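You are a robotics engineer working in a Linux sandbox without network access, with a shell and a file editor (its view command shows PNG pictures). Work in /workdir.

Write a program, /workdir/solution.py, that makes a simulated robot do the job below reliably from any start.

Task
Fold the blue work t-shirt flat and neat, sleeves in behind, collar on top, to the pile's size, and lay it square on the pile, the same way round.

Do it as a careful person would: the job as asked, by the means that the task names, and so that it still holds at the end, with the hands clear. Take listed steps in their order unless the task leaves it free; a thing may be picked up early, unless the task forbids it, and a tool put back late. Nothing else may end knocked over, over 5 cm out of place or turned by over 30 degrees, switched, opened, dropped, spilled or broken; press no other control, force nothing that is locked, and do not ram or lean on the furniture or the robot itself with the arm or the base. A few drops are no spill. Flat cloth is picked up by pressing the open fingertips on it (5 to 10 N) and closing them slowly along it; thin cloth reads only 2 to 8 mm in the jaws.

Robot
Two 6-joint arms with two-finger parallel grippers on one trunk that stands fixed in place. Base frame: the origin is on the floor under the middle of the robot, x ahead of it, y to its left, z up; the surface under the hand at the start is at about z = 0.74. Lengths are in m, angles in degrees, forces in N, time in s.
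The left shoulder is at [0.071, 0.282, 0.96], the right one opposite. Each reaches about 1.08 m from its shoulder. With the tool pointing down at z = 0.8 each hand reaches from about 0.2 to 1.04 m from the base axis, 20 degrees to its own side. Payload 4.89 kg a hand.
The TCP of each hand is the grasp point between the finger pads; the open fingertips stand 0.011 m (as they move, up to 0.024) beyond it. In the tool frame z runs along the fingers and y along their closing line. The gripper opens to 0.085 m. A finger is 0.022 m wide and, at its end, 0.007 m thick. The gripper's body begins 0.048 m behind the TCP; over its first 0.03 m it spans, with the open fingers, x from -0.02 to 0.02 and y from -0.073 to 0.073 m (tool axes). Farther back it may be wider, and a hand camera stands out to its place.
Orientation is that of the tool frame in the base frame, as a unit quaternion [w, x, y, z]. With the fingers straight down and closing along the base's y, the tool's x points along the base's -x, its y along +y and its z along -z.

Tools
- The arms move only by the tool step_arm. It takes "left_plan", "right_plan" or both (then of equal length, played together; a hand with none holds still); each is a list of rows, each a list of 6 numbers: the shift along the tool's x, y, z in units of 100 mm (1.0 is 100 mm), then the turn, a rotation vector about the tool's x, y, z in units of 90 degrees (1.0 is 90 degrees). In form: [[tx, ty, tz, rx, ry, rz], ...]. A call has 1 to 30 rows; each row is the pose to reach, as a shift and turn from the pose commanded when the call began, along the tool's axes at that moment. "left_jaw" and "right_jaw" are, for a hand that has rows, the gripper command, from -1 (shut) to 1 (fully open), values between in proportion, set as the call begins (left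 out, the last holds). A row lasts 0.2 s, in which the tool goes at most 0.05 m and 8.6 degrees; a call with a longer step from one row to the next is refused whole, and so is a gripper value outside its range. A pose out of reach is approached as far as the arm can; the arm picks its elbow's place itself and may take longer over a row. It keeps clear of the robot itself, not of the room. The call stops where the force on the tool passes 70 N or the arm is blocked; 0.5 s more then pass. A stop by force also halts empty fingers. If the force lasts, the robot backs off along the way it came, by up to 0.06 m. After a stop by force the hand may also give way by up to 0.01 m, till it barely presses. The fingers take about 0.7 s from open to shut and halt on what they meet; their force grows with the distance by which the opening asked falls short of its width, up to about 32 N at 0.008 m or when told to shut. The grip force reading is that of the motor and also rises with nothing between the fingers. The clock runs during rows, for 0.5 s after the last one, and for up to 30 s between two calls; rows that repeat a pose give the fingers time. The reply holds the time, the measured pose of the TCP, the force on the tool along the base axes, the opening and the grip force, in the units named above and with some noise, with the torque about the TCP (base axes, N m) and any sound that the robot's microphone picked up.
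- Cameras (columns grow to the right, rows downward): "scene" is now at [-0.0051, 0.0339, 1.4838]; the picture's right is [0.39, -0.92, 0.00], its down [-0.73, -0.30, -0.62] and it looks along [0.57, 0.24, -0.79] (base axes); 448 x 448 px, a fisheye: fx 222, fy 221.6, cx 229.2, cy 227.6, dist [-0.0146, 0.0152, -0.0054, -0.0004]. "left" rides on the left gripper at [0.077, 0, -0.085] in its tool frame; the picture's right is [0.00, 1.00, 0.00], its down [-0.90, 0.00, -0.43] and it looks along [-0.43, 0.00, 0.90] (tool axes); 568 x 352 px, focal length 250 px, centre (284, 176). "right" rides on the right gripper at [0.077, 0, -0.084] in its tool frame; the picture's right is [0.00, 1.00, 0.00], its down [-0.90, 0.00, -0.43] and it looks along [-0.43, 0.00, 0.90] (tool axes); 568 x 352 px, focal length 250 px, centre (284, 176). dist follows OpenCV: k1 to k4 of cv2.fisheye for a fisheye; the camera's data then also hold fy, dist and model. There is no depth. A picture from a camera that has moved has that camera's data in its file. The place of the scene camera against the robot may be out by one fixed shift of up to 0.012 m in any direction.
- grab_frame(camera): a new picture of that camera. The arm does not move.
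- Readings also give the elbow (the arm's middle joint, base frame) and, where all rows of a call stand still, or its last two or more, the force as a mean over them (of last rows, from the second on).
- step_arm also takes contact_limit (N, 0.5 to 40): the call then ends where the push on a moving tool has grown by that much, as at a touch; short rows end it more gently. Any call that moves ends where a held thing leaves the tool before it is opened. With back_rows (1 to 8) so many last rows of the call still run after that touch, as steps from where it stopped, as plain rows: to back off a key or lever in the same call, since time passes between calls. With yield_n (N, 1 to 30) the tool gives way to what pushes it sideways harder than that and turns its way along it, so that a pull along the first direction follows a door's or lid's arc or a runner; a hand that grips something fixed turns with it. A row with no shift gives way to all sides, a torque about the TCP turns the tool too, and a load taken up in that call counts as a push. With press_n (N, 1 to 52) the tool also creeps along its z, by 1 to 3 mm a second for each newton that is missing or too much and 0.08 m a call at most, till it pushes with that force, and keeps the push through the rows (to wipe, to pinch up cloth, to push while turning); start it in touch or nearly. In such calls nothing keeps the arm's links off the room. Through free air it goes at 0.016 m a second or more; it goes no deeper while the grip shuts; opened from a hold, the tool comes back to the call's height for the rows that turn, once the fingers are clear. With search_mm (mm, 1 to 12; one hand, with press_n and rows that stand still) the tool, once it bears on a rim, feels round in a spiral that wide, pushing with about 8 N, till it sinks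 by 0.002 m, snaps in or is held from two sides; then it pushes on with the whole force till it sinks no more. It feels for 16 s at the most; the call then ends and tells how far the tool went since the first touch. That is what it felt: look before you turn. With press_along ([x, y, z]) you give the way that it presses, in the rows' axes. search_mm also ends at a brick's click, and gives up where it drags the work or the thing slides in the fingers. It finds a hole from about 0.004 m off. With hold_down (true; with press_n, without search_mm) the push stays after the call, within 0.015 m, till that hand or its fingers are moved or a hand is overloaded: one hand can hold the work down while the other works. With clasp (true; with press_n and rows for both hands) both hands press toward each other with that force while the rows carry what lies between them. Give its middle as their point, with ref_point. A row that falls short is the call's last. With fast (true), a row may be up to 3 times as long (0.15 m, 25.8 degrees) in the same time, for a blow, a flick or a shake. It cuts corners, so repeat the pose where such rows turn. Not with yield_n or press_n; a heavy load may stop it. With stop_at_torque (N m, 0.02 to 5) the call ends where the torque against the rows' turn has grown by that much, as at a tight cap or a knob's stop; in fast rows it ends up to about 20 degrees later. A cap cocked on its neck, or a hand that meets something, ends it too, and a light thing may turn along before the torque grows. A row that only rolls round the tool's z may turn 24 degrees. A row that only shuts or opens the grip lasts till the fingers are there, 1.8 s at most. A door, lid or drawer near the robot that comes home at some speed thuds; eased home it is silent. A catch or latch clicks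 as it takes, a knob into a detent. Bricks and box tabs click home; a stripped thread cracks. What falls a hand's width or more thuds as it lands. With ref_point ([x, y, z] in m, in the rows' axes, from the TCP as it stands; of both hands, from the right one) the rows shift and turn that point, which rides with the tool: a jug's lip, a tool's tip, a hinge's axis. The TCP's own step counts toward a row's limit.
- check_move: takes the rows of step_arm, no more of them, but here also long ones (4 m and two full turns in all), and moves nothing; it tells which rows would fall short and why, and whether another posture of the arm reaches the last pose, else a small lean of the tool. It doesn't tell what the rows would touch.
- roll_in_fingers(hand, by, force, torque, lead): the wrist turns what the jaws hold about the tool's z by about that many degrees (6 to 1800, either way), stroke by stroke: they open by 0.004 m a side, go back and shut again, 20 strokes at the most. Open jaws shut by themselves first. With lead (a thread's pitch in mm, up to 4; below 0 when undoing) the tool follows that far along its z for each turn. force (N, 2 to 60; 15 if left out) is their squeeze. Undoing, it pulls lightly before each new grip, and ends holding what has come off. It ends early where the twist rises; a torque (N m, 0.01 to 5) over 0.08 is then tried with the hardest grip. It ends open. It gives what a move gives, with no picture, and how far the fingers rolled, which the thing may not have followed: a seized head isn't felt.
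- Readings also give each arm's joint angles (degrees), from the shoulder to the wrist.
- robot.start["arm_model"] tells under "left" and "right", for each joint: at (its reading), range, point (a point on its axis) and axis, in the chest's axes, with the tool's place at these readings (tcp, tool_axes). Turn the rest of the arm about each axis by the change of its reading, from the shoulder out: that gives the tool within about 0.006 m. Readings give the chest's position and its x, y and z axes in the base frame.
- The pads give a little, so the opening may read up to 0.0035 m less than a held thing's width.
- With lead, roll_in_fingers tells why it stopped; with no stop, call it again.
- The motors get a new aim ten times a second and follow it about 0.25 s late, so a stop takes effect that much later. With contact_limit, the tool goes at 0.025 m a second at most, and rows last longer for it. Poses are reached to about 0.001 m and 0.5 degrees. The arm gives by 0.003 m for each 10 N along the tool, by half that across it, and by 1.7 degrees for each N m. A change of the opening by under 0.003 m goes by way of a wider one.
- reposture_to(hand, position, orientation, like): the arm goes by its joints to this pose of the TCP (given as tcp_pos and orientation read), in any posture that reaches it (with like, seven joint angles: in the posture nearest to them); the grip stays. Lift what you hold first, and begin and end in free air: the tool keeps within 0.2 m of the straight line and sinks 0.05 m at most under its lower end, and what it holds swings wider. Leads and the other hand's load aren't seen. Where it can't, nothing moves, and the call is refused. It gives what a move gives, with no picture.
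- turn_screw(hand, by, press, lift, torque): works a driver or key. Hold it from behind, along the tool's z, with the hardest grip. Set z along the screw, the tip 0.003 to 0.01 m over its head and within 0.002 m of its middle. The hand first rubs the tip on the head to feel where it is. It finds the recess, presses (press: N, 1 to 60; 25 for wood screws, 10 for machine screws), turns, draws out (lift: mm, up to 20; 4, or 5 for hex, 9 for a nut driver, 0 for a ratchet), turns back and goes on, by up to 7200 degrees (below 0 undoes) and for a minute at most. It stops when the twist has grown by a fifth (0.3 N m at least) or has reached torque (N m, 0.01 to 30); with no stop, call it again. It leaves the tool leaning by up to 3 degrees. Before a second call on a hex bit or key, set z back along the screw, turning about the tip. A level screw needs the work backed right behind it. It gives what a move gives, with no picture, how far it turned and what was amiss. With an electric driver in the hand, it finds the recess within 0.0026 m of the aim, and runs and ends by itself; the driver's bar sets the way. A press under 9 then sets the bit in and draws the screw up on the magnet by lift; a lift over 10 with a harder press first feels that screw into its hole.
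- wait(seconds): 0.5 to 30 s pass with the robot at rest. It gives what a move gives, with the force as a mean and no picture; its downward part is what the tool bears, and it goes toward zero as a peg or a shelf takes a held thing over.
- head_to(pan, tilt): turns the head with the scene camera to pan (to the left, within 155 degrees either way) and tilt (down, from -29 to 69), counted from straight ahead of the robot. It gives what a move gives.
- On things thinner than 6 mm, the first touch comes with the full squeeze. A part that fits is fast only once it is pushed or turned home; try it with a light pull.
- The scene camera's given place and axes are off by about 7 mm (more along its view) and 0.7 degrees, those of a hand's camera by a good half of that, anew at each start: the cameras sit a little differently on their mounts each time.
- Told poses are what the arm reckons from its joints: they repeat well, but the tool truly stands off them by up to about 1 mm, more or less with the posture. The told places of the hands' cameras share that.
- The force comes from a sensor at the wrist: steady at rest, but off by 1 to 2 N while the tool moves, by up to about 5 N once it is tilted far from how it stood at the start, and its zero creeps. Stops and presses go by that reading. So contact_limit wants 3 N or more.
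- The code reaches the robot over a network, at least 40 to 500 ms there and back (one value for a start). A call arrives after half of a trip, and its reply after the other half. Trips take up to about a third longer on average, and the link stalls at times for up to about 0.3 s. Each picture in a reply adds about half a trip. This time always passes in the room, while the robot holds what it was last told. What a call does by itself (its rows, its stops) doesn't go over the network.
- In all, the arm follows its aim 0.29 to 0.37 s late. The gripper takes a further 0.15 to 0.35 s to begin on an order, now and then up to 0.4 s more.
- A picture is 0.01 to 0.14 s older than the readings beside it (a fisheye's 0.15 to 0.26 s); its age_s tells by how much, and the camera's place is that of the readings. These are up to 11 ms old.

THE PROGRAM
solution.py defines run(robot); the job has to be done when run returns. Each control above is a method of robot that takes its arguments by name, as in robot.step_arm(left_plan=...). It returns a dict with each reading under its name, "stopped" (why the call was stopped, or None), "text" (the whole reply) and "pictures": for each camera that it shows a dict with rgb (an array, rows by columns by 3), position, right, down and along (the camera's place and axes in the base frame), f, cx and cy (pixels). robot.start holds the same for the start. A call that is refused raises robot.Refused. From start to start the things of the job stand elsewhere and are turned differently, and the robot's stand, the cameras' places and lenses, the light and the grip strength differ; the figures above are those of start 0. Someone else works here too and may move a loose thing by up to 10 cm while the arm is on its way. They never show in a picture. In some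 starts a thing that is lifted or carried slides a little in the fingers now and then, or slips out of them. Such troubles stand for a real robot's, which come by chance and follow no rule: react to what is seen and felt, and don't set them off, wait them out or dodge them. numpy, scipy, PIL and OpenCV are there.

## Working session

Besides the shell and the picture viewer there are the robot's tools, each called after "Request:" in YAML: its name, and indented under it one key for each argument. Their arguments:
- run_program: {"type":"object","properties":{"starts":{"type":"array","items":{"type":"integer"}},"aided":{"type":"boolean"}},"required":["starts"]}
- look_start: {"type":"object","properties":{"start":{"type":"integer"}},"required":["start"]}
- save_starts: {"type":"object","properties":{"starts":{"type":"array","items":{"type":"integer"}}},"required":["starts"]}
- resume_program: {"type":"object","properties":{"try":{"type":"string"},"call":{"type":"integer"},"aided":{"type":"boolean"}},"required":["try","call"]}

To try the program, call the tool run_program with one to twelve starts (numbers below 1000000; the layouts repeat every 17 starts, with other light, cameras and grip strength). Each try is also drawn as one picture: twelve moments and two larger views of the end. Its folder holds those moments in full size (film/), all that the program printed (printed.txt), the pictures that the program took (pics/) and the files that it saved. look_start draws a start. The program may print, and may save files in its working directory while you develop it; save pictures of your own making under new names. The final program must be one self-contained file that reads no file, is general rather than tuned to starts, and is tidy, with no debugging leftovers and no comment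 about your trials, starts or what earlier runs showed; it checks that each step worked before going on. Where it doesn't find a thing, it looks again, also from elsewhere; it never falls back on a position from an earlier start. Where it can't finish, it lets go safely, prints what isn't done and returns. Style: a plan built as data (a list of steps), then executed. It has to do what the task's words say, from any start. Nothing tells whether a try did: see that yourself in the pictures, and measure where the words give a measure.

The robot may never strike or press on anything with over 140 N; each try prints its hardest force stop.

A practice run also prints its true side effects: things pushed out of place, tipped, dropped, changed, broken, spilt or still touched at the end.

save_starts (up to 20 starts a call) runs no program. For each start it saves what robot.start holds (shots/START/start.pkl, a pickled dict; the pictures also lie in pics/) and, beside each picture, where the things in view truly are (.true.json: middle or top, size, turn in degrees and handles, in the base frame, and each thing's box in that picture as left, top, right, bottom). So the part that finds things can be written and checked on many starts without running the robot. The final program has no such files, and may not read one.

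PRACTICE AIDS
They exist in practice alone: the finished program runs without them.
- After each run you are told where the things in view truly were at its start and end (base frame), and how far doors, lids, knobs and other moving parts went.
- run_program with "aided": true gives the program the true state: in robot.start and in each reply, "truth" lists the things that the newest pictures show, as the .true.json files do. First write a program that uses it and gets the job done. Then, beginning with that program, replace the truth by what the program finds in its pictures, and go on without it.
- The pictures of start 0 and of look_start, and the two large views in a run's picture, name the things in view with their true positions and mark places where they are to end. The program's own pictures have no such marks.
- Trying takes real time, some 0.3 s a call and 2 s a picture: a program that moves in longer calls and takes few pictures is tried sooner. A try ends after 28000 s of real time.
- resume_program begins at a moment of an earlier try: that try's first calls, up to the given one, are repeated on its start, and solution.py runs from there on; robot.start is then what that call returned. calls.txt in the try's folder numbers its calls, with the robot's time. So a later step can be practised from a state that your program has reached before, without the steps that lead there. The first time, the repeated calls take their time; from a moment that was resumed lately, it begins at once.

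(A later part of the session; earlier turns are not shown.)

```bash
cd /workdir/dev; cat find.py; cat dbg.py e11.py var.py
```

```text
class Frame:
    """Level axes on a shirt: the first runs toward the collar, the second to the left of that."""

    def __init__(self, origin, angle, size=None):
        self.origin, self.angle, self.size = np.array(origin, float), angle, size
        self.axes = direction(np.array([angle, angle + 90.0]))

    def at(self, along, across=0.0):
        return self.origin + np.array([along, across]) @ self.axes

    def local(self, xy):
        return (xy - self.origin) @ self.axes.T

    def corners(self, margin=0.0):
        return self.origin + np.array([(1, 1), (-1, 1), (-1, -1), (1, -1)]) * (self.size / 2 + margin) @ self.axes

    def extent(self, outline, axis, at):
        """Where the outline crosses the line that runs along this axis at that place on the other."""
        local = self.local(outline)
        crossings = local[np.abs(local[:, 1 - axis] - at) < 1.5 * CELL, axis]
        if len(crossings) == 0:
            raise Trouble("the shirt has an unexpected shape")
        return np.array([crossings.min(), crossings.max()])


def brightening(view, axis):
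    """How fast the view gets lighter along this axis, away from cloth."""
    usable = ndimage.binary_erosion(view.seen & ~view.cloth, iterations=8)
    return ndimage.gaussian_filter(np.log(view.rgb[..., 0] + 0.3), 3, order=(1 - axis, axis)) * usable


def find_table(camera, over):
    """The edges of the light top that lies under the given point."""
    view = View([camera], (0.0, over[1] - 1.3), (1.7, over[1] + 1.3), TABLE_Z)
    lines = (view.xy[:, 0, 0], view.xy[0, :, 1])
    edges = [over[0] + np.array([-0.2, 0.2]), over[1] + np.array([-0.45, 0.45])]
    for axis in (0, 1, 0):
        within = (lines[1 - axis] > edges[1 - axis][0]) & (lines[1 - axis] < edges[1 - axis][1])
        step = np.median(np.compress(within, brightening(view, axis), 1 - axis), 1 - axis)
        low = lines[axis][np.argmax(step * (lines[axis] < over[axis] + 0.15))]
        edges[axis] = low, lines[axis][np.argmin(step * (lines[axis] > max(low + 0.4, over[axis])))]
    return Table(*edges[0], *edges[1])


def refine_table(view, table):
    """The table, with those edges set right that this closer view shows."""
    edges = []
    for axis, sign, guess in ((0, 1, table.near), (0, -1, table.far), (1, 1, table.right), (1, -1, table.left)):
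        line = view.xy[..., axis].take(0, 1 - axis)
        step = sign * brightening(view, axis).sum(1 - axis) * (np.abs(sign * (line - guess) - 0.015) < 0.06)
        edges.append(line[step.argmax()] if step.max() > 3 else guess)
    return Table(*edges)


def boxed(outline, angle):
    """The rectangle that the outline's sides follow, near the given angle."""
    frame = Frame(outline.mean(0), angle)
    along = np.linspace(-0.3, 0.3, 15) * np.ptp(frame.local(outline)[:, 0])
    middles = np.array([frame.extent(outline, 1, at).mean() for at in along])
    frame = Frame(frame.origin, angle + np.degrees(np.median((middles[7:] - middles[:8]) / (along[7] - along[0]))))
    sides = np.median([frame.extent(outline, 1, at) for at in along], axis=0)
    ends = np.array([frame.extent(outline, 0, sides.mean() + k * np.ptp(sides)) for k in np.linspace(-0.35, 0.35, 29)])
    ends = np.array([np.median(ends[:, 0]), ends[:, 1].max()])
    return Frame(frame.at(ends.mean(), sides.mean()), frame.angle, np.array([np.ptp(ends), np.ptp(sides)]))


def find_pile(view):
    """The widest stretch of cloth without creases, as a rectangle that points to its collar."""
    blue = cv2.GaussianBlur(view.rgb[..., 2], (0, 0), 1.0)
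    smooth = view.cloth & (blue > 0.75 * ndimage.grey_closing(blue, 11))
    depths = [ndimage.distance_transform_edt(blob) * CELL for blob in view.blobs(smooth | printed(view), 0.04)]
    if not depths:
        return None
    depth = max(depths, key=np.max)
    core = view.blobs(depth > 0.6 * depth.max(), 0)[0]
    middle, size, angle = cv2.minAreaRect(view.xy[core].astype(np.float32))
    box = view.area(Frame(middle, angle, np.array(size)).corners(0.6 * depth.max() + 0.02))
    outline = view.outline(view.blobs(box & view.cloth, 0)[0])
    neck, misfit = match(outline, neck_pattern(0.125))
    return boxed(outline, neck.angle + wrap(angle - neck.angle, 90))


def find_rim(view, pile):
    """Points on the edge of the cloth round the pile, in its axes."""
    edge = view.edge() & view.area(pile.corners(0.04))
    return pile.local(view.xy[edge])[::4]


def find_again(view, pile, rim):
    """The pile's frame, moved to where its rim follows the edge of the cloth best, and the mean misfit there."""
    distance = np.minimum(ndimage.distance_transform_edt(~view.edge()) * CELL, 0.02)
    for reach, swing in ((0.12, 24), (0.012, 3)):
        places = pile.origin + np.stack(np.meshgrid(*[np.linspace(-reach, reach, 25)] * 2), -1).reshape(-1, 2)
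        angles = pile.angle + np.linspace(-swing, swing, 13)
        misfits = np.array([view.sample(distance, places[:, None] + rim @ Frame((0, 0), angle).axes).mean(1)
                            for angle in angles])
        angle, place = np.unravel_index(misfits.argmin(), misfits.shape)
        pile = Frame(places[place], angles[angle], pile.size)
    return pile, misfits.min()


def printed(view):
    """The light lettering on the cloth."""
    red = cv2.GaussianBlur(view.rgb[..., 0], (0, 0), 1.0)
    inner = ndimage.binary_erosion(ndimage.binary_fill_holes(view.cloth), iterations=6)
    return inner & (red > 1.6 * ndimage.median_filter(red, 21))


def faults(view, pile):
    """How the shirt on the pile falls short of neat; each measure counts 1 at the most that a neat shirt shows."""
    local, around = pile.local(view.xy), view.area(pile.corners(0.1))
    cloth, lettering = local[view.cloth & around], local[printed(view) & around]
    if len(lettering) < 40:
        return {"its front is not on top": np.inf}
    middle = np.percentile(lettering, [3, 97], axis=0).mean(0)
    plain = (np.abs(local) < pile.size / 2 - 0.025).all(-1) & (np.abs(local - middle) > [0.02, 0.085]).any(-1)
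    plain &= np.linalg.norm((local - middle - [PRINT_DEPTH, 0]) / [0.125, 0.105], axis=-1) > 1
    creases = plain & (ndimage.gaussian_gradient_magnitude(np.log(view.rgb[..., 2] + 0.05), 1.5) > 0.028)
    return {"it is too large": np.max(np.ptp(cloth, axis=0) - pile.size) / 0.03,
            "it overhangs": np.max(np.abs(cloth) - pile.size / 2) / 0.023,
            "it is off the middle": np.abs(middle - [pile.size[0] / 2 + 0.008 - PRINT_DEPTH, -0.005]).max() / 0.023,
            "it is creased": creases.sum() * CELL ** 2 / 0.0014}


def match(outline, pattern, facing=None, near=None):
    """Where a stretch of the outline best follows the pattern, and the mean misfit there."""
    ring, shape = outline @ [1, 1j], pattern @ [1, 1j]
    stretches = ring[(np.arange(len(ring))[:, None] + np.arange(len(shape))) % len(ring)]
    turns = np.exp(1j * np.angle(stretches @ np.conj(shape - shape.mean())))
    rests = stretches - turns[:, None] * shape
    origins, angles, misfits = rests.mean(1), np.angle(turns, deg=True), rests.std(1)
    if facing is not None:
        misfits += np.abs(wrap(angles - facing)) > 40
    if near is not None:
        misfits += np.abs(origins - complex(*near)) > 0.05
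    best = misfits.argmin()
    return Frame((origins[best].real, origins[best].imag), angles[best]), misfits[best]


def neck_pattern(right, left=None):
    """The outline of a crew neck and its shoulders, so far to each side; the origin is between the collar's tips."""
    line = spaced(np.vstack([NECK[::-1] * [1, -1], NECK]))
    return line[(line[:, 1] > -right) & (line[:, 1] < (left or right))]


def find_hem(outline):
    """The middle of a straight edge between two square corners, and its width."""
    fits = [(*match(outline, spaced([(0.12, w / 2), (0, w / 2), (0, -w / 2), (0.12, -w / 2)]), 0), w)
            for w in np.arange(0.40, 0.50, 0.005)]
    return min(fits, key=lambda fit: fit[1])


def find_tip(outline, toward, jut=0.0):
    """The end of cloth that reaches farthest that way, or juts out most; the first axis leads into the cloth."""
    k = np.argmax(outline @ unit(toward) + jut * np.linalg.norm(outline - outline.mean(0), axis=1))
    near = np.take(outline, k + np.arange(-20, 21), axis=0, mode="wrap")
    tip = Frame(outline[k], heading(unit(near.mean(0) - outline[k]) + 0.5 * direction(heading(near[-1] - near[0]) + 90)))
    depth, across = tip.local(near[5:-5]).T
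    across = across[depth < depth.min() + 0.018]
    return Frame(tip.at(depth.min(), (across.min() + across.max()) / 2), tip.angle)

import time as _time
np.set_printoptions(precision=3,suppress=True,linewidth=300)
class Spy:
    """dev only: logs calls to a file"""
    def __init__(self, robot):
        self._r=robot; self.start=robot.start; self.Refused=robot.Refused; self._t=_time.time(); self.last=robot.start; self._n=0
        self._f=open("log.txt","w")
    def note(self,*a): print(*a,file=self._f,flush=True)
    def __getattr__(self,name):
        def call(**kw):
            o=getattr(self._r,name)(**kw); self._n+=1
            self.last=o={**self.last,**o}
            odd=[l for l in o['text'].split('\n') if not l.startswith(('time','left_','right_','left joints','right joints','chest','head','pictures'))]
            k={a:(len(b) if a.endswith('plan') else (round(b,2) if isinstance(b,float) else b)) for a,b in kw.items()}
            t=self.truth() if name=='grab_frame' else None
            self.note(f"{self._n} [{_time.time()-self._t:.0f}r {o['time']:.1f}s] {name} {k}", *[f"{h[0]}:{np.round(o[h+'_tcp_pos'],3).tolist()} F{o[h+'_ft_force']} w{o[h+'_width']}" for h in HANDS if h+'_plan' in kw], *odd, (t['own_corners'],t['neck'],t['lies_open'],t['top_z'],t['corners']) if t and 'own_corners' in t else (t or ''))
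            return o
        return call
    def truth(self):
        for t in self.last.get("truth", []) or []:
            if t["name"].startswith("blue work"): return t

LAY=[(0.838, -0.392, 0.519, 0.7), (0.765, -0.476, 0.435, 0.612), (0.487, -0.538, 0.183, 0.54), (0.745, -0.392, 0.439, 0.684), (0.869, -0.297, 0.543, 0.812), (0.527, -0.293, 0.263, 0.696), (0.514, -0.379, 0.251, 0.704), (0.862, -0.406, 0.507, 0.7), (0.856, -0.039, 0.559, 0.948), (0.836, -0.277, 0.471, 0.748), (0.491, -0.289, 0.235, 0.724), (0.608, -0.291, 0.327, 0.7), (0.709, -0.379, 0.415, 0.592), (0.777, -0.33, 0.443, 0.692), (0.502, -0.54, 0.183, 0.576), (0.512, -0.346, 0.255, 0.7), (0.845, -0.133, 0.491, 0.856)]

def mark(job,name):
    robot=job.robot; robot.note("##",name)
    if job.pile: robot.note("@",robot._n,repr((name,[round(float(v),4) for v in vars(job.table).values()],np.round([*job.pile.origin,job.pile.angle,*job.pile.size],4).tolist(),list(job.holding))))
    if name==BEGIN[2][0]:
        v=VARS.get(int(np.argmin([np.hypot(*(l[:2]-job.pile.origin-0.005))+0.3*abs(l[3]-job.table.left) for l in LAY])),{}); V.update(v); print(v)

def resumed(job):
    name,T,P,H=RESUME
    job.table=job.arms.table=Table(*T); job.pile=Frame(P[:2],P[2],np.array(P[3:])); job.holding=set(H); job.rim=job.pile.local(spaced(job.pile.corners()[[0,1,2,3,0]]))[::4]
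    L=BEGIN_AGAIN+FOLD+CLEAR_UP; print(execute(job,globals().get('XP') or L[[n for n,_ in L].index(name):-1]))
V=dict(pull=1.5,il=0.063,ir=0.075,add=0.005,end=0.038,taper=[.005,-.011],lean1=30,off=.5,far=.04,over=.225,mid=(.17,.12),roll=(-12,-8))
VARS={k:dict(roll=(-20,-15)) for k in (14,0,6,4)}
ROUNDS=2
```

```bash
cd /workdir/dev; sed -n 1,330p job.py
```

```text
# ---------------------------------------------------------------- skills
SHIRT_LENGTH = 0.66
SHIRT_WIDTH = 0.47
SLEEVE_SPAN = 0.67
LOW = 0.038
PRESS = 5.5
EMPTY = 0.0005
PRINT_DEPTH = 0.184
LANDING_WRIST = (0.0, 0.212)
Spot = namedtuple("Spot", "xy closing opening least tilt", defaults=(0.04, 0.001, 0))
BOTH_LAYERS = {"opening": 0.055, "least": 0.003}


class Job:
    """What is known about the work, and the skills that the steps share."""

    def __init__(self, robot):
        self.robot, self.arms = robot, Arms(robot)
        self.table = self.pile = self.rim = self.view = None
        self.pile_top = TABLE_Z + 0.04
        self.pile_shift, self.pile_turn = np.zeros(2), 0.0
        self.holding = set()
        self.doubted = np.zeros(2)
        self.tolerance = 1.0

    def picture(self, camera, z=TABLE_Z + 0.005):
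        table = self.table
        balls = [ball for hand in HANDS if hand != camera for ball in zip(*arm_shape(hand, self.arms.aim[hand])[:2])]
        self.view = View([self.robot.grab_frame(camera=camera)["pictures"][camera]],
                         (table.near - 0.1, table.right - 0.1), (table.far + 0.06, table.left + 0.06), z, balls)
        return self.view

    def look(self, hand, xy, height=0.5, z=TABLE_Z + 0.005):
        """A view round xy from this hand's camera; the other hand steps aside if it is free."""
        place = np.asarray(xy) - [0.16 * height, 0]
        excess = max(np.linalg.norm(place - arm_base(hand)[:2]) - (0.9 - 0.55 * height), 0)
        out = outward(hand, place)
        ways = {hand: pose(place - excess * out, TABLE_Z + height, 0, np.degrees(np.arctan2(excess, height)) * out)}
        if OTHER[hand] not in self.holding:
            ways[OTHER[hand]] = rest_pose(OTHER[hand])
        self.arms.go({h: [p] for h, p in ways.items()}, 0.6, {hand: FULL_OPEN}, rest=1, fast=True)
        return self.picture(hand, z)

    def loose_cloth(self):
        return self.view.blobs(self.view.cloth & ~self.view.area(self.pile.corners(0.03)), 0.012)

    def shirt(self):
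        """The shirt's outline in the newest view or, where that does not show it, in a view from high above."""
        if not self.loose_cloth():
            for hand in sorted(set(HANDS) - self.holding)[:1]:
                self.look(hand, (self.table.near + 0.35, self.lane() - 0.1), 0.55)
        if not self.loose_cloth():
            raise Missed("the shirt is not in view")
        return self.view.outline(self.loose_cloth()[0])

    def look_at_pile(self):
        return self.look("right", self.pile.origin, 0.5, self.pile_top - 0.016)

    def track_pile(self):
        """Finds the pile again near the place where it is expected."""
        self.pile, misfit = find_again(self.look_at_pile(), self.pile, self.rim)
        self.robot.note("PILE", self.pile.origin, self.pile.angle, misfit)  #DEV
        if misfit > 0.011:
            raise Missed("the pile is not where it was")

    def pile_edge(self):
        return self.pile.corners()[:, 1].max()

    def lane(self):
        """The y of the free stretch of table where the shirt is spread."""
        return min((self.pile_edge() + self.table.left) / 2, self.pile_edge() + 0.4)

    def descend(self, grasps, openings):
        """Sets the open fingertips just over the cloth, if that still lies as it was seen."""
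        arms, seen = self.arms, self.view
        arms.go({hand: [backed(p, 0.1)] for hand, p in grasps.items()}, 0.55, openings, fast=True)
        hand = min(grasps)
        spot, now = grasps[hand][:2], self.picture(hand, seen.z)
        near = now.seen & seen.seen & (np.linalg.norm(now.xy - spot, axis=-1) < 0.08) & (self.table.inside(now.xy) > 0.04)
        changed = ndimage.binary_erosion(near & (now.cloth != seen.cloth), iterations=5).any()
        if changed and np.linalg.norm(spot - self.doubted) > 0.015:
            self.doubted = spot
            raise Missed("the shirt has moved")
        arms.go({hand: [moved(p, z=p[2] + 0.015)] for hand, p in grasps.items()}, rest=2)

    def pinch(self, spots, strict=3.0, turn=0.0, surface=TABLE_Z, together=False):
        """Presses the open fingertips on the cloth at each hand's spot and shuts them."""
        arms, openings = self.arms, {hand: spot.opening for hand, spot in spots.items()}
        grasps = choose_grasps(self.table, spots, surface + 0.003, arms.aim, strict, turn)
        self.descend(grasps, openings)
        idle = {hand: arms.force(hand)[2] for hand in grasps}
        for _ in range(6):
            arms.go({hand: [p] for hand, p in grasps.items()}, 0.04)
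            excess = {hand: arms.force(hand)[2] - idle[hand] - PRESS for hand in grasps}
            if all(-3 < value < 2 for value in excess.values()):
                break
            for hand, value in excess.items():
                grasps[hand][2] += min(GIVE * value, 0.006)
        for hands in [list(grasps)] if together else [[hand] for hand in grasps]:
            arms.grip(hands, 0, press_n=float(max(PRESS + np.mean([idle[hand] for hand in hands]), 1)))
        self.holding |= set(grasps)
        shut = {hand: arms.aim[hand] for hand in grasps}
        arms.go({hand: [moved(p, z=p[2] + 0.025)] for hand, p in shut.items()})
        if any(arms.width(hand) < spot.least for hand, spot in spots.items()):
            arms.go({hand: [moved(p, z=p[2] + 0.008)] for hand, p in shut.items()})
            self.release(grasps)
            raise Missed("the fingers hold too little cloth")

    def release(self, hands, opening=0.04):
        self.arms.grip(hands, opening)
        self.holding = self.holding - set(hands)
        clear = {hand: backed(self.arms.aim[hand], 0.06) for hand in hands}
        self.arms.go({hand: [p, moved(p, z=p[2] + 0.03)] for hand, p in clear.items()}, 0.16)

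    def held_line(self):
        """The middle between the hands, the heading square to their line, and their distance."""
        left, right = (self.arms.aim[hand][:2] for hand in HANDS)
        return (left + right) / 2, wrap(heading(left - right) - 90), np.linalg.norm(left - right)

    def holds(self, stop, lean):
        """The hands' poses at a stop of (middle, heading, distance, height)."""
        middle, angle, width, height = stop
        return {hand: pose(Frame(middle, angle).at(0, SIDE[hand] * width / 2), TABLE_Z + height,
                           self.arms.aim[hand][3] + angle - self.held_line()[1], lean) for hand in HANDS}

    def rigid_holds(self, stop, pitch):
        """Poses at a stop that keep the pinched fold straight: the hands only pitch about it, as little as they can
        beyond the given angle."""
        forward, pitches, tries = direction(stop[1]), np.arange(-10, 101, 5), {}
        for hand, p in self.holds(stop, (0, 0)).items():
            held = moved(self.arms.aim[hand], p, p[2], p[3] - self.arms.aim[hand][3])
            tries[hand] = np.array([swung(held, angle * forward, V['roll'][hand=='right'] * (stop[3] > 0.2) * SIDE[hand] * direction(stop[1] + 90)) for angle in pitches])
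        grid = {"left": tries["left"][:, None], "right": tries["right"][None]}
        costs = sum(self.table.strain(hand, grid[hand], grid[OTHER[hand]], 0.015) for hand in HANDS)
        costs = costs + 2e-6 * (np.abs(pitches - pitch) + np.abs(pitches - pitch)[:, None])
        return {hand: tries[hand][pick] for hand, pick in zip(HANDS, np.unravel_index(costs.argmin(), costs.shape))}

    def convey(self, holds, **options):
        """Both hands take the cloth through these pairs of poses."""
        self.arms.go({hand: [pair[hand] for pair in holds] for hand in HANDS}, **options)
        if min(self.arms.width(hand) for hand in HANDS) < EMPTY:
            raise Trouble("the cloth slipped from the fingers")

    def carry(self, stops, lean=(0.0, 0.0), **options):
        """Takes the cloth through the stops, with as much of the lean as the arms have room for at the last one."""
        def strain(part):
            ends = self.holds(stops[-1], np.multiply(lean, part))
            return sum(self.table.strain(hand, ends[hand], ends[OTHER[hand]], 0.01) for hand in HANDS) - 0.01 * part

        lean = np.multiply(lean, min(np.linspace(0, 1, 5), key=strain))
        self.convey([self.holds(stop, lean) for stop in stops], **options)

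    def tighten(self, pull, most):
        """Parts the hands till the cloth between them pulls so much harder, but by so far at most."""
        arms = self.arms
        apart = np.r_[direction(self.held_line()[1] + 90), 0, 0, 0, 0]
        slack = None
        for _ in range(20):
            tension, width = (arms.force("right") - arms.force("left")) @ apart[:3] / 2, self.held_line()[2]
            slack = min(tension, 1.0) if slack is None else slack
            if tension - slack > pull or width > most - 0.004:
                break
            step = min(0.008 + 0.012 * (slack + pull - tension), 0.05, most - width)
            arms.go({hand: [arms.aim[hand] + SIDE[hand] * step / 2 * apart] for hand in HANDS})
        return self.held_line()[2]


def rest_pose(hand):
    return pose((0.45, 0.45 * SIDE[hand]), TABLE_Z + 0.4)


def farthest_x(y, width, reach):
    """How far ahead both hands get when they stand so far apart round y."""
    return min(arm_base(hand)[0] + np.sqrt(reach ** 2 - (y + SIDE[hand] * width / 2 - arm_base(hand)[1]) ** 2)
               for hand in HANDS)


# ---------------------------------------------------------------- the pile
def survey(job):
    arms = job.arms
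    over = job.held_line()[0]
    for pan in (0, -25, 25):
        job.robot.head_to(pan=pan + heading(over), tilt=48)
        job.table = arms.table = find_table(job.robot.grab_frame(camera="scene")["pictures"]["scene"], over)
        job.pile = find_pile(job.picture("scene", job.pile_top)) or find_pile(job.picture("right", job.pile_top))
        for _ in range(3):
            if job.pile is not None:
                expected, job.pile = job.pile, find_pile(job.look_at_pile())
                if job.pile is not None and np.linalg.norm(job.pile.origin - expected.origin) < 0.06:
                    return
    raise Missed("the pile is not in view")


def touch_pile(job, height):
    """Lowers the open fingertips from this height onto the middle of the pile."""
    job.arms.go({"right": [pose(job.pile.origin, height)]}, 0.5, rest=2, fast=True)
    way_down = [pose(job.pile.origin, z) for z in np.arange(height, TABLE_Z + 0.02, -0.004)]
    if not job.arms.play({"right": way_down}, contact_limit=4):
        raise Missed("the pile is not under the hand")


def measure_pile(job):
    survey(job)
    touch_pile(job, TABLE_Z + 0.135)
    job.pile_top = job.arms.aim["right"][2] - tip_reach(FULL_OPEN) + 0.002
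    job.robot.note("TOP", job.pile_top)  #DEV
    job.pile = find_pile(job.look_at_pile())
    if job.pile is None:
        raise Missed("the pile is not in view")
    job.rim = find_rim(job.view, job.pile)


def check_edges(job):
    job.table = refine_table(job.picture("right", TABLE_Z), job.table)
    view = job.look("left", (max(job.table.near + 0.08, 0.45), job.table.left - 0.4), 0.45, TABLE_Z)
    job.table = job.arms.table = refine_table(view, job.table)


def first_fold_x(table):
    return max(table.near + 0.295, 0.77)


def handy_shift(table, pile):
    """The least shift and turn of the pile that bring it, and the work beside it, within reach of the two hands."""
    shifts = np.stack(np.meshgrid(*[np.arange(-0.32, 0.321, 0.01)] * 2), -1).reshape(-1, 2) @ pile.axes
    turns = np.array([0, 5, 10, 15, 20])
    turned = [Frame(pile.origin, pile.angle + turn, pile.size) for turn in turns]
    corners = np.array([frame.corners() + shifts[:, None] for frame in turned])
    wrist = np.array([frame.at(*LANDING_WRIST) + shifts for frame in turned])
    edge = corners[..., 1].max(-1)
    cross_fold = np.dstack([np.full(edge.shape, first_fold_x(table) - 0.07), edge + 0.345])
    bounds = Table(table.near - 0.06, table.far, table.right - 0.035, table.left)
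    lacks = [np.linalg.norm(wrist - arm_base("left")[:2], axis=-1) - 0.8,
             np.linalg.norm(cross_fold - arm_base("right")[:2], axis=-1) - 0.93,
             V['off'] - np.linalg.norm(corners.mean(2) - arm_base("right")[:2], axis=-1),
             0.8 - (table.left - edge), -2 * bounds.inside(corners).min(-1)]
    costs = 300 * np.sum(np.maximum(lacks, 0) ** 2, 0) + np.abs(shifts @ pile.axes.T).sum(1) + 0.015 * turns[:, None]
    turn, shift = np.unravel_index(costs.argmin(), costs.shape)
    return shifts[shift], turns[turn]


def note_pile_move(job, shift):
    """Adds up how far the pile has been moved, after a move that was meant to shift it by so much."""
    before, job.pile = job.pile, Frame(job.pile.origin + shift, job.pile.angle, job.pile.size)
    try:
        job.track_pile()
    finally:
        job.pile_shift += job.pile.origin - before.origin
        job.pile_turn += job.pile.angle - before.angle


def slide_pile(job, shift, turn):
    """Draws the pile along with the open fingertips pressed lightly on its top."""
    arms, middle = job.arms, job.pile.origin
    touch_pile(job, job.pile_top + 0.04)
    arms.play({"right": [moved(arms.aim["right"], middle + shift * part, turn=turn * part)
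                         for part in np.linspace(-0.2, 1, 24).clip(0)]}, press_n=8.0)
    arms.go({"right": [moved(arms.aim["right"], z=job.pile_top + 0.06)]})
    note_pile_move(job, shift)


def make_room(job):
    if np.linalg.norm(handy_shift(job.table, job.pile)[0]) > 0.025:
        job.track_pile()
        slide_pile(job, *handy_shift(job.table, job.pile))


def push_pile(job, axis, shift, turn):
    """Pushes the pile along one of its axes with the open fingertips, just over the table, and steers it round."""
    def at_side(part, gap, height=0.016):
        way = np.sign(shift) * direction(pile.angle + 90 * axis + turn * part)
        place = pile.origin + shift * part * pile.axes[axis] - way * (pile.size[axis] / 2 + 0.013 + gap)
        return pose(place, TABLE_Z + height, wrap(pile.angle + 90 * axis, 180) + turn * part, 5 * way)

    pile, arms = job.pile, job.arms
    if job.table.ease("right", np.array([at_side(0, 0.04), at_side(1, 0)])).min() < 0:
        raise Trouble("the pile's side is out of reach")
    arms.go({"right": [at_side(0, 0.045, 0.15), at_side(0, 0.04, 0.03)]}, rest=2)
    way = [at_side(0, gap) for gap in (0.04, 0.02)] + [at_side(part, 0) for part in np.linspace(0, 1, 12)]
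    arms.play({"right": way}, contact_limit=20)
    part = np.clip((arms.aim["right"] - at_side(0, 0))[:2] @ pile.axes[axis] / shift, 0, 1)
    arms.go({"right": [at_side(part, 0.04, 0.025)]})
    arms.go({"right": [at_side(part, 0.04, 0.15)]})
    note_pile_move(job, part * shift * pile.axes[axis])


def restore_pile(job):
    for _ in range(8):
        way = -job.pile_shift @ job.pile.axes.T
        axis = np.abs(way).argmax()
        if abs(way[axis]) < 0.02:
            return
        job.rim = find_rim(job.look_at_pile(), job.pile)
        push_pile(job, axis, way[axis], np.clip(-job.pile_turn, *80 * abs(way[axis]) * np.array([-1, 1])))
    raise Trouble("the pile is not back in its place")


# ---------------------------------------------------------------- opening the shirt out
def take_corner(job, toward=(-1, -0.2)):
    job.picture("scene")
    job.look("left", find_tip(job.shirt(), toward).at(0.04), 0.35)
    tip = find_tip(job.shirt(), toward, 1.0)
    job.pinch({"left": Spot(tip.at(0.010), tip.angle + 90, 0.035)}, 1.0)


def trail(job, holder):
    """Where the lowest tip of the shirt that hangs from this hand comes down; the hand moves on along the first axis."""
    y = job.lane() - 0.2 if holder == "left" else min(job.lane() - 0.1, 0.1)
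    return Frame((np.clip(job.table.near + 0.2, 0.55, 0.7), y), 90 * SIDE[holder])


def hang(job, holder="left"):
    """Lifts the shirt by one hand and shakes it loose."""
    held, over = job.arms.aim[holder], trail(job, holder).at(0.1)
    job.arms.go({holder: [pose(held, max(held[2], TABLE_Z + 0.3), held[3]), pose(over, TABLE_Z + 0.84, held[3])],
                 OTHER[holder]: [rest_pose(OTHER[holder])] * 2})
    job.robot.grab_frame(camera="scene")  #DEV
    top = job.arms.aim[holder]
    if job.arms.play({holder: [moved(top, z=top[2] - 0.14), top] * 4 + [top]}, fast=True):
        raise Trouble("the cloth slipped from the fingers")
    job.robot.grab_frame(camera="scene")  #DEV


def take_lowest(job, holder):
    """Trails the hanging shirt over the table; the other hand pinches the tip that hung lowest."""
    taker, spin, way = OTHER[holder], job.arms.aim[holder][3], trail(job, holder)
    for lower in (0, 0.15, 0.3):
        job.arms.go({holder: [pose(way.at(along), TABLE_Z + height, spin)
```

```bash
cd /workdir/dev; sed -n 331,640p job.py
```

```text
                              for along, height in ((0, 0.84), (0.1, 0.74 - lower), (0.45, 0.41 - lower))],
                     taker: [rest_pose(taker)] * 3})
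        job.look(taker, way.at(-0.02), 0.33)
        if job.loose_cloth():
            tip = find_tip(job.shirt(), -way.axes[0])
            if way.local(tip.origin)[0] < 0.15:
                return job.pinch({taker: Spot(tip.at(0.016), tip.angle + 90)}, 0.3)
        job.arms.go({taker: [rest_pose(taker)]})
    raise Trouble("the shirt does not hang out")


def spread(job, pull, most):
    """Pulls the cloth taut between the hands and draws it over the table, away from the robot."""
    y, width = job.lane(), np.clip(job.held_line()[2], 0.4, 0.6)
    first = max(job.table.near + 0.04, 0.38)
    job.carry([((first + 0.1, y), 0, width, 0.45), ((first, y), 0, width, 0.6)], rest=2)
    width = job.tighten(pull, most)
    last = min(first + 0.56, job.table.far - 0.11, farthest_x(y, width, 1.0))
    job.carry([((last, y), 0, width, max(0.6 - (last - first), 0.06)), ((last, y), 0, width, 0.05)])
    return width


def spread_diagonal(job):
    """A hem corner and the opposite sleeve are the points that can be drawn farthest apart."""
    for holder, enough in (("left", 0.735), ("left", 0.735), ("right", 0.735), ("left", 0.7)):
        if holder in job.holding:
            if OTHER[holder] in job.holding:
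                job.release([OTHER[holder]], 0.05)
            if job.arms.aim[holder][2] < TABLE_Z + 0.8:
                hang(job, holder)
            take_lowest(job, holder)
            if spread(job, 5.0, 0.75) > enough:
                return
    raise Trouble("the hands do not hold a hem corner and the opposite sleeve")


def spread_by_sleeves(job):
    """The hand at the hem corner changes to the free sleeve, which trails on its side of the diagonal."""
    job.picture("scene")
    hand = "left" if find_tip(job.shirt(), (-1, 0)).origin[1] > job.held_line()[0][1] else "right"
    for aside in (0.45, -0.6):
        toward = (-1, aside * SIDE[hand])
        job.release([hand], 0.05)
        job.look(hand, find_tip(job.shirt(), toward).at(0.04), 0.33)
        tip = find_tip(job.shirt(), toward)
        job.pinch({hand: Spot(tip.at(0.016), tip.angle + 90)}, 0.3)
        spread(job, 3.0, SLEEVE_SPAN + 0.02)
        job.picture("scene")
        if find_hem(job.shirt())[1] < 0.012:
            return job.release(HANDS)
    raise Trouble("the hem does not come to lie open")


def take_hem(job):
    job.look("left", (max(job.table.near + 0.18, 0.52), job.lane()), 0.45)
    hem, misfit, width = find_hem(job.shirt())
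    if misfit > 0.012:
        raise Trouble("the hem does not lie open")
    job.pinch({hand: Spot(hem.at(hem.extent(job.shirt(), 0, across)[0] + 0.016, across), hem.angle + 90)
               for hand, across in (("left", width / 2 - 0.026), ("right", 0.026 - width / 2))}, together=True)


def lay_face_up(job):
    width = job.held_line()[2] + 0.025
    y = max(job.pile_edge() + 0.08, -0.1) + width / 2
    first = min(job.table.far - 0.14, farthest_x(y, width, 0.925))
    last = max(first - SHIRT_LENGTH, 0.32)
    top = SHIRT_LENGTH + 0.06
    job.carry([((job.held_line()[0][0] + 0.08, y), 0, width, 0.25), ((first, y), 0, width, top)], rest=3)
    job.carry([((last, y), 0, width, top - (first - last) - 0.02)])
    job.release(["left"])
    job.arms.go({"right": [np.r_[job.arms.aim["right"][:4], 0, 35]]})


# ---------------------------------------------------------------- folding
def strip_widths(job):
    """How far apart the side folds are at the hem and at the shoulders, which widen a little on the way to the pile."""
    return job.pile.size[1] + np.array(V['taper'])


def take_shoulder(job):
    hem = job.arms.aim["right"]
    view = job.look("left", (hem[0] + 0.45, hem[1] + 0.15), 0.45)
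    lettering = printed(view) & view.area(job.shirt())
    if lettering.sum() < 40:
        raise Trouble("the shirt does not lie face up")
    neck, misfit = match(job.shirt(), neck_pattern(0.18), 0, view.xy[lettering].mean(0) + [PRINT_DEPTH, 0])
    job.robot.note("NECK", neck.origin, neck.angle, misfit)  #DEV
    if misfit > 0.018:
        raise Trouble("the collar does not lie open")
    across = 0.01 - strip_widths(job)[1] / 2
    spot = neck.at(neck.extent(job.shirt(), 0, across)[1] - 0.02, across)
    job.pinch({"left": Spot(spot, neck.angle + 90, 0.035)}, turn=90)


def lay_sideways(job, lean=0):
    """The hands hold one fold line; laid down sideways, the shirt comes to lie on that side's sleeve."""
    def stop(x, width, height):
        return (x, hem_y + width / 2), 0, width, height

    middle, angle, _ = job.held_line()
    loose, top = SHIRT_LENGTH - 0.065, (SLEEVE_SPAN + job.pile.size[1]) / 2 + 0.01
    end, hem_y = first_fold_x(job.table), max(job.pile_edge() + 0.036, -0.25)
    job.carry([((middle + stop(0.45, loose, 0)[0]) / 2, angle * 0.8, loose, 0.3), stop(0.42, loose, top)], rest=3)
    taut = job.tighten(V['pull'], SHIRT_LENGTH + 0.01)
    job.carry([stop(end - top - 0.005, taut, top)], rest=2)
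    job.carry([stop(end - 0.07, taut, 0.055), stop(end, taut, LOW)], (-lean, 0))
    job.robot.grab_frame(camera="scene")  #DEV
    job.carry([stop(end, loose, LOW)], (-lean, 0))


def move_in_on_hem(job):
    if "right" in job.holding:
        job.release(["right"])
    corner = job.arms.aim["left"][:2] - [0, SHIRT_LENGTH - 0.065]
    job.look("right", corner - [0.06, -0.05], 0.25)
    across = (SHIRT_WIDTH - strip_widths(job)[0]) / 2 - 0.006
    line = Frame(corner, heading((across, SHIRT_LENGTH)))
    hem = line.extent(job.shirt(), 0, across)[0] + 0.018
    job.pinch({"right": Spot(line.at(hem, across), line.angle + 90, **BOTH_LAYERS)})


def fold_first_side(job):
    lay_sideways(job, V['lean1'])
    job.release(HANDS, 0.025)


def strip_frame(job):
    """Looks at the shirt as it lies sideways. The frame runs along the folded far edge, from the collar's tips."""
    job.look("left", (first_fold_x(job.table) - 0.15, job.lane()), 0.52, TABLE_Z + 0.008)
    outline = job.shirt()
    frame = Frame(outline.mean(0), 90)
    ends = np.percentile(frame.local(outline)[:, 0], [0, 100]) + [0.08, -0.12]
    along = np.linspace(*ends, 20)
    slope, offset = np.polyfit(along, [frame.extent(outline, 1, at)[0] for at in along], 1)
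    frame = Frame(frame.at(0, offset), 90 + np.degrees(np.arctan(slope)))
    return Frame(frame.at(frame.local(outline)[:, 0].max()), frame.angle), outline


def take_second_side(job):
    strip, outline = strip_frame(job)
    hem, shoulder = (strip.at(strip.extent(outline, 0, across)[end] + inward, across)
                     for end, inward, across in zip((0, 1), (0.018, -0.02), strip_widths(job) - 0.005))
    job.pinch({"left": Spot(shoulder, strip.angle + 90), "right": Spot(hem, strip.angle + 90, **BOTH_LAYERS)})


def fold_second_side(job):
    """The fold line is lifted over the body till its sleeve hangs free, and laid back down on the sleeve."""
    middle, angle, span = job.held_line()
    line = Frame(middle, angle)
    lean, end = 35 * line.axes[0], -0.009
    job.carry([(line.at(0.025), angle, span, 0.075)], rest=2)
    width = job.tighten(V['pull'], SHIRT_LENGTH)
    job.carry([(line.at(0.095), angle, width, 0.19), (line.at(V['over']), angle, width, 0.23)], speed=0.2, rest=2)
    job.robot.grab_frame(camera="scene")  #DEV
    job.carry([(line.at(along), angle, width, height) for along, height in (V['mid'], (0.07, 0.056), (end, LOW))],
              lean, speed=0.2)
    job.robot.grab_frame(camera="scene")  #DEV
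    job.carry([(line.at(end), angle, span + 0.01, LOW)], lean)
    job.release(HANDS, 0.025)


def take_cross_fold(job):
    """Pinches deep, through the body and the folded sides behind it, so that these stay in while the shirt hangs."""
    job.track_pile()
    strip, outline = strip_frame(job)
    widths = np.array([np.ptp(strip.extent(outline, 1, at)) for at in np.linspace(-0.6, -0.08, 27)])
    job.robot.note("STRIP", widths.min(), widths.max())  #DEV
    if np.abs(widths - job.pile.size[1]).max() > 0.035:
        raise Trouble("the sides are not folded in evenly")
    along = -0.004 - job.pile.size[0]
    far, near = strip.extent(outline, 1, along) + [V['ir'], -V['il']]
    job.pinch({"left": Spot(strip.at(along, near), strip.angle, FULL_OPEN, tilt=35),
               "right": Spot(strip.at(along, far), strip.angle, FULL_OPEN)}, turn=-90, together=True)


def lay_on_pile(job):
    """Both halves hang from the cross fold; drawn over the pile from its collar end, the hem half goes underneath."""
    def between(first, last, count):
        return [tuple(a + (np.asarray(b) - a) * k / count for a, b in zip(first, last)) for k in range(1, count + 1)]

    middle, angle, width = job.held_line()
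    pile, base, width = job.pile, job.pile_top - TABLE_Z, width + V['add']
    half, top = pile.size[0] / 2, base + pile.size[0] + 0.03
    beyond_reach = max(np.linalg.norm(pile.at(*LANDING_WRIST) - arm_base("left")[:2]) - 0.815, 0)
    lifted = middle, angle, width, 0.12
    hanging = (min(middle[0], 0.68) - 0.02, middle[1] - 0.02), angle, width, top
    aside = 0.008 + (V['ir'] - V['il']) / 2
    over = pile.at(half + V['far'] - 1.5 * beyond_reach, aside), pile.angle, width, top
    landed = pile.at(V['end'] - half, aside), pile.angle, width, base + LOW + 0.004
    way_out = [job.rigid_holds(stop, 0) for stop in [lifted, *between(lifted, hanging, 2)]]
    way_out += [job.rigid_holds(stop, pitch) for stop, pitch in zip(between(hanging, over, 4), (10, 20, 30, 35))]
    way_down = [job.rigid_holds(stop, 35) for stop in between(over, landed, 4)]
    job.robot.note("TILT", np.round(beyond_reach, 3), *[np.round(p[3:]) for pair in (job.arms.aim, way_out[2], way_out[-1], way_down[-1]) for p in pair.values()])  #DEV
    job.convey(way_out, speed=0.2, rest=3)
    job.robot.grab_frame(camera="scene")  #DEV
    job.convey(way_down, speed=0.2)
    job.robot.grab_frame(camera="scene")  #DEV
    job.robot.grab_frame(camera="left")  #DEV
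    job.robot.grab_frame(camera="right")  #DEV
    job.release(HANDS)


def inspect(job):
    found = faults(job.look("right", job.pile.origin, 0.45, job.pile_top + 0.015), job.pile)
    job.robot.note("FINAL", *[round(float(v), 2) for v in found.values()])  #DEV
    job.robot.grab_frame(camera="scene")  #DEV
    if max(found.values()) > job.tolerance:
        job.tolerance += 0.1
        raise Trouble(max(found, key=found.get))


# ---------------------------------------------------------------- starting over
def put_down(job):
    """Lays the shirt down beside the pile, with the point that was held last at its right end."""
    arms = job.arms
    job.holding = {hand for hand in job.holding if EMPTY < arms.width(hand) < 0.02}
    if len(job.holding) == 2:
        job.release(["left"])
    for hand in job.holding:
        arms.go({OTHER[hand]: [rest_pose(OTHER[hand])]}, jaws={OTHER[hand]: FULL_OPEN})
        x, y = max(job.table.near + 0.16, 0.55), job.pile_edge() + 0.12
        over = pose(np.clip(arms.aim[hand][:2], (0.4, -0.4), (0.7, 0.1)), TABLE_Z + 0.75, arms.aim[hand][3])
        arms.go({hand: [over, pose((x, min(y + 0.4, 0.28)), TABLE_Z + 0.45), pose((x, y), TABLE_Z + 0.05)]})
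        job.release([hand], 0.05)
    arms.go({hand: [moved(p, z=max(p[2], TABLE_Z + 0.2)), rest_pose(hand)] for hand, p in arms.aim.items()},
            jaws=dict.fromkeys(HANDS, FULL_OPEN))


def take_corner_again(job):
    """From the pile the shirt is lifted by its right shoulder, so that its left hem corner hangs lowest."""
    job.look("left", (job.table.near + 0.35, job.lane() - 0.1), 0.55)
    if job.loose_cloth():
        job.arms.go({"left": [rest_pose("left")]})
        return take_corner(job, (-1, -1))
    job.track_pile()
    shoulder = job.pile.at(job.pile.size[0] / 2 - 0.055, -0.085)
    job.pinch({"right": Spot(shoulder, job.pile.angle + 90, 0.035)}, 0.3, surface=job.pile_top + 0.002)
    hang(job, "right")
    take_lowest(job, "right")
    job.release(["right"], 0.05)
    job.arms.go({"right": [rest_pose("right")]})


# ---------------------------------------------------------------- the plan
BEGIN = [
    ("find the table and measure the pile", measure_pile),
    ("look at the table's edges", check_edges),
    ("pinch a corner of the shirt", take_corner),
]
FOLD = [
    ("let the shirt hang out", hang),
    ("bring the pile within reach of both hands", make_room),
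    ("spread the shirt by its diagonal", spread_diagonal),
    ("spread the shirt by its sleeves", spread_by_sleeves),
    ("pinch the hem", take_hem),
    ("lay the shirt out face up", lay_face_up),
    ("pinch the shoulder on the first fold line", take_shoulder),
    ("turn the shirt sideways", lay_sideways),
    ("pinch the hem on the first fold line", move_in_on_hem),
    ("fold the first side in behind", fold_first_side),
    ("pinch the second fold line", take_second_side),
    ("fold the second side in behind", fold_second_side),
    ("pinch the cross fold", take_cross_fold),
    ("fold the shirt onto the pile", lay_on_pile),
    ("check the folded shirt", inspect),
]
LET_GO = [("put the shirt down and clear the hands", put_down)]
BEGIN_AGAIN = LET_GO + [("pinch a corner of the shirt again", take_corner_again)]
CLEAR_UP = [("push the pile back to its place", restore_pile)]
ROUNDS = 4
TRIES = 3


def attempt(job, name, step):
    """Runs one step, again where it merely missed, and tells whether it worked."""
    for _ in range(TRIES):
        mark(job, name)  #DEV
        try:
            step(job)
            return True
        except (Trouble, job.robot.Refused) as trouble:
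            print(f"Could not {name}: {trouble}")
            job.robot.grab_frame(camera="scene")  #DEV
            if not isinstance(trouble, Missed):
                break
    return False


def execute(job, plan):
    """Runs the steps in their order and returns the names of those that are not done."""
    for index, (name, step) in enumerate(plan):
        if not attempt(job, name, step):
            return [name for name, _ in plan[index:]]
    return []


def run(robot):
    robot = Spy(robot)  #DEV
    job = Job(robot)
    if RESUME: return resumed(job)  #DEV
    undone = execute(job, BEGIN + FOLD)
    for _ in range(ROUNDS - 1):
        if undone and job.rim is not None:
            undone = execute(job, BEGIN_AGAIN + FOLD)
    if undone:
        undone += execute(job, LET_GO)
    undone += execute(job, CLEAR_UP)
    print("Not done: " + "; ".join(undone) if undone else "The shirt lies folded on the pile.")
```

```bash
cd /workdir; rm -f /tmp/a.png; python3 dev/insp.py "031_*"; sh dev/sum.sh 031; ls runs | tail -20; cat dev/insp.py dev/pk.py dev/lg.sh dev/sum.sh
```

```text
031_start221 [-0.175 -0.129] [0.172 0.138] [0.347 0.267] print [0.012 0.006] [0.015 0.129] 2 crease 73 7.2
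031_start223 [-0.18  -0.135] [0.179 0.154] [0.36  0.289] print [ 0.002 -0.018] [0.011 0.126] 0 crease 238 8.5
031_start225 [-0.183 -0.162] [0.195 0.155] [0.378 0.316] print [0.021 0.003] [0.017 0.138] -2 crease 231 9.1
031_start227 [-0.18  -0.137] [0.192 0.155] [0.371 0.292] print [ 0.009 -0.004] [0.019 0.126] -5 crease 206 9.2
031_start229 [-0.183 -0.137] [0.184 0.16 ] [0.368 0.296] print [0.004 0.   ] [0.02  0.133] -5 crease 55 6.4
031_start232 [-0.177 -0.133] [0.181 0.141] [0.358 0.273] print [0.021 0.007] [0.015 0.132] 0 crease 287 8.8
031_start233 [-0.18  -0.137] [0.184 0.149] [0.364 0.286] print [ 0.016 -0.   ] [0.015 0.127] -1 crease 152 9.1
218 l37 | l39 | TOP .780
221 l53 | r36 | l41 | l41 r29 | l48 | r41 | l36 | r36 | l77 r79 | TOP .780 STRIP .253 .277 FINAL -0.03 0.2 0.48 0.27
223 l35 | l56 | r4 | l4 | l48 r45 | l35 | r4 | l48 | r4 | l64 r72 | TOP .779 STRIP .258 .289 FINAL 0.47 0.71 0.57 0.78
225 l36 | r36 | l39 | l39 r28 | l25 | r39 | l31 | r25 | l39 | r31 | l87 r36 | r25 | l39 | r31 | l36 | l48 | TOP 0.78 STRIP .265 .277 FINAL 1.22 0.94 0.52 0.84
227 l4 | r4 | l4 | l48 r36 | l4 | r4 | l4 | r48 | l67 r67 | TOP .780 STRIP .260 .272 FINAL 0.57 0.75 0.27 0.83
229 l5 | r43 | l4 | l5 r36 | l32 | r4 | l4 | r36 | l79 r83 | TOP .780 STRIP .272 .294 FINAL 0.88 0.89 0.22 0.11
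232 l45 | r35 | l45 | l38 r32 | l19 | r58 | l38 | r38 | l67 r93 | r38 | l35 | r48 | l48 | l45 | TOP .780 STRIP .247 .260 FINAL 0.15 0.24 0.86 1.15
233 l48 | r6 | l36 | l64 r28 | l28 | r36 | l4 | r72 | l88 r88 | TOP .780 STRIP .257 .282 FINAL 0.29 0.44 0.55 0.66
029_start80
029_start81
029_start82
029_start84
030_start201
030_start204
030_start206
030_start208
030_start210
030_start212
030_start215
030_start216
031_start218
031_start221
031_start223
031_start225
031_start227
031_start229
031_start232
031_start233
import sys; sys.path.insert(0,'/workdir/dev')
from off import *
ims=[]
for j in jobs("check the folded","r","*",sys.argv[1],0.795):
    v,p=j.view,j.pile
    g=np.stack(np.meshgrid(np.arange(-.22,.22,CELL),np.arange(-.19,.19,CELL),indexing='ij'),-1); xy=p.origin+g@p.axes
    blue=cv2.GaussianBlur(v.rgb[...,2],(0,0),1.0)
    pr=ndimage.binary_dilation(printed(v),iterations=4)
    inner=ndimage.binary_erosion(ndimage.binary_fill_holes(v.cloth),iterations=8)&~pr
    L=p.local(v.xy); inner&=(np.hypot((L[...,0]-.18)/.125,L[...,1]/.105)>1)&(np.abs(L)<p.size/2-.02).all(-1)
    gm=ndimage.gaussian_gradient_magnitude(np.log(v.rgb[...,2]+.05),1.5)
    cr=inner&(gm>.028)
    around=v.area(p.corners(.1)); C=L[v.cloth&around]; P=L[printed(v)&around]
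    lo,hi=np.percentile(P,[3,97],axis=0)
    print(j.name[:12],C.min(0).round(3),C.max(0).round(3),np.ptp(C,axis=0).round(3),'print',((lo+hi)/2).round(3),(hi-lo).round(3),round(np.degrees(np.polyfit(P[:,1],P[:,0],1)[0])),'crease',cr.sum(),round(float(gm[inner].mean()*1000),1))
    im=np.dstack([v.sample(v.rgb[...,k],xy) for k in range(3)]); im[v.sample(cr,xy)>.5]=[1,0,0]
    im=np.ascontiguousarray(im[::-1,::-1]); cv2.putText(im,j.name[:3]+j.name[9:12].strip('/').rjust(4),(2,10),0,.35,(1,0,0)); ims.append(im[::-1,::-1])
show(ims,8,1.5)
# pk.py "step words" camera index runs... : picture files of a step
import sys,re,glob,os
def pics(run):
    step='';out=[]
    for l in open(f'/workdir/runs/{run}/log.txt'):
        if l.startswith('##'): step=l[3:].strip()
        m=re.match(r"(\d+) .* grab_frame \{'camera': '(\w+)'",l)
        if m: out.append((step,m.group(2),int(m.group(1))))
    fs=sorted(f for f in glob.glob(f'/workdir/runs/{run}/pics/*.png') if not os.path.basename(f).startswith('000'))[-len(out):]
    return [(s,c,n,f[9:]) for (s,c,n),f in zip(out,fs)]
if __name__=='__main__':
    runs=[os.path.basename(r) for a in sys.argv[2:] for r in sorted(glob.glob('/workdir/runs/'+a))]
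    for spec in sys.argv[1].split(','):
        w,cam,k=spec.split(':')
        for r in runs:
            L=[f for s,c,n,f in pics(r) if w in s and c[0]==cam]
            try: print(*(L if k=='*' else [L[int(k)]]))
            except IndexError: pass
cut -c1-${W:-230} /workdir/runs/$1/log.txt | sed "s/_plan//g; s/step_arm//; s/'//g; s/, /,/g; s/0\././g; s/array//g; s/left/l/g; s/right/r/g;s/fast: True/F/"
cd /workdir; for r in runs/$1_*; do echo ${r#*start} $(grep -E "press_n.*jaw" $r/log.txt | sed 's/.*}//; s/F\[[^]]*\]//g; s/\[[^]]*\]//g; s/0\.00//g; s/: *w//g' | tr '\n' '|') $(grep -E "^(STRIP|FINAL|TOP)" $r/log.txt | sed -E 's/0(\.[0-9]{3})[0-9]*/\1/g'); done
```

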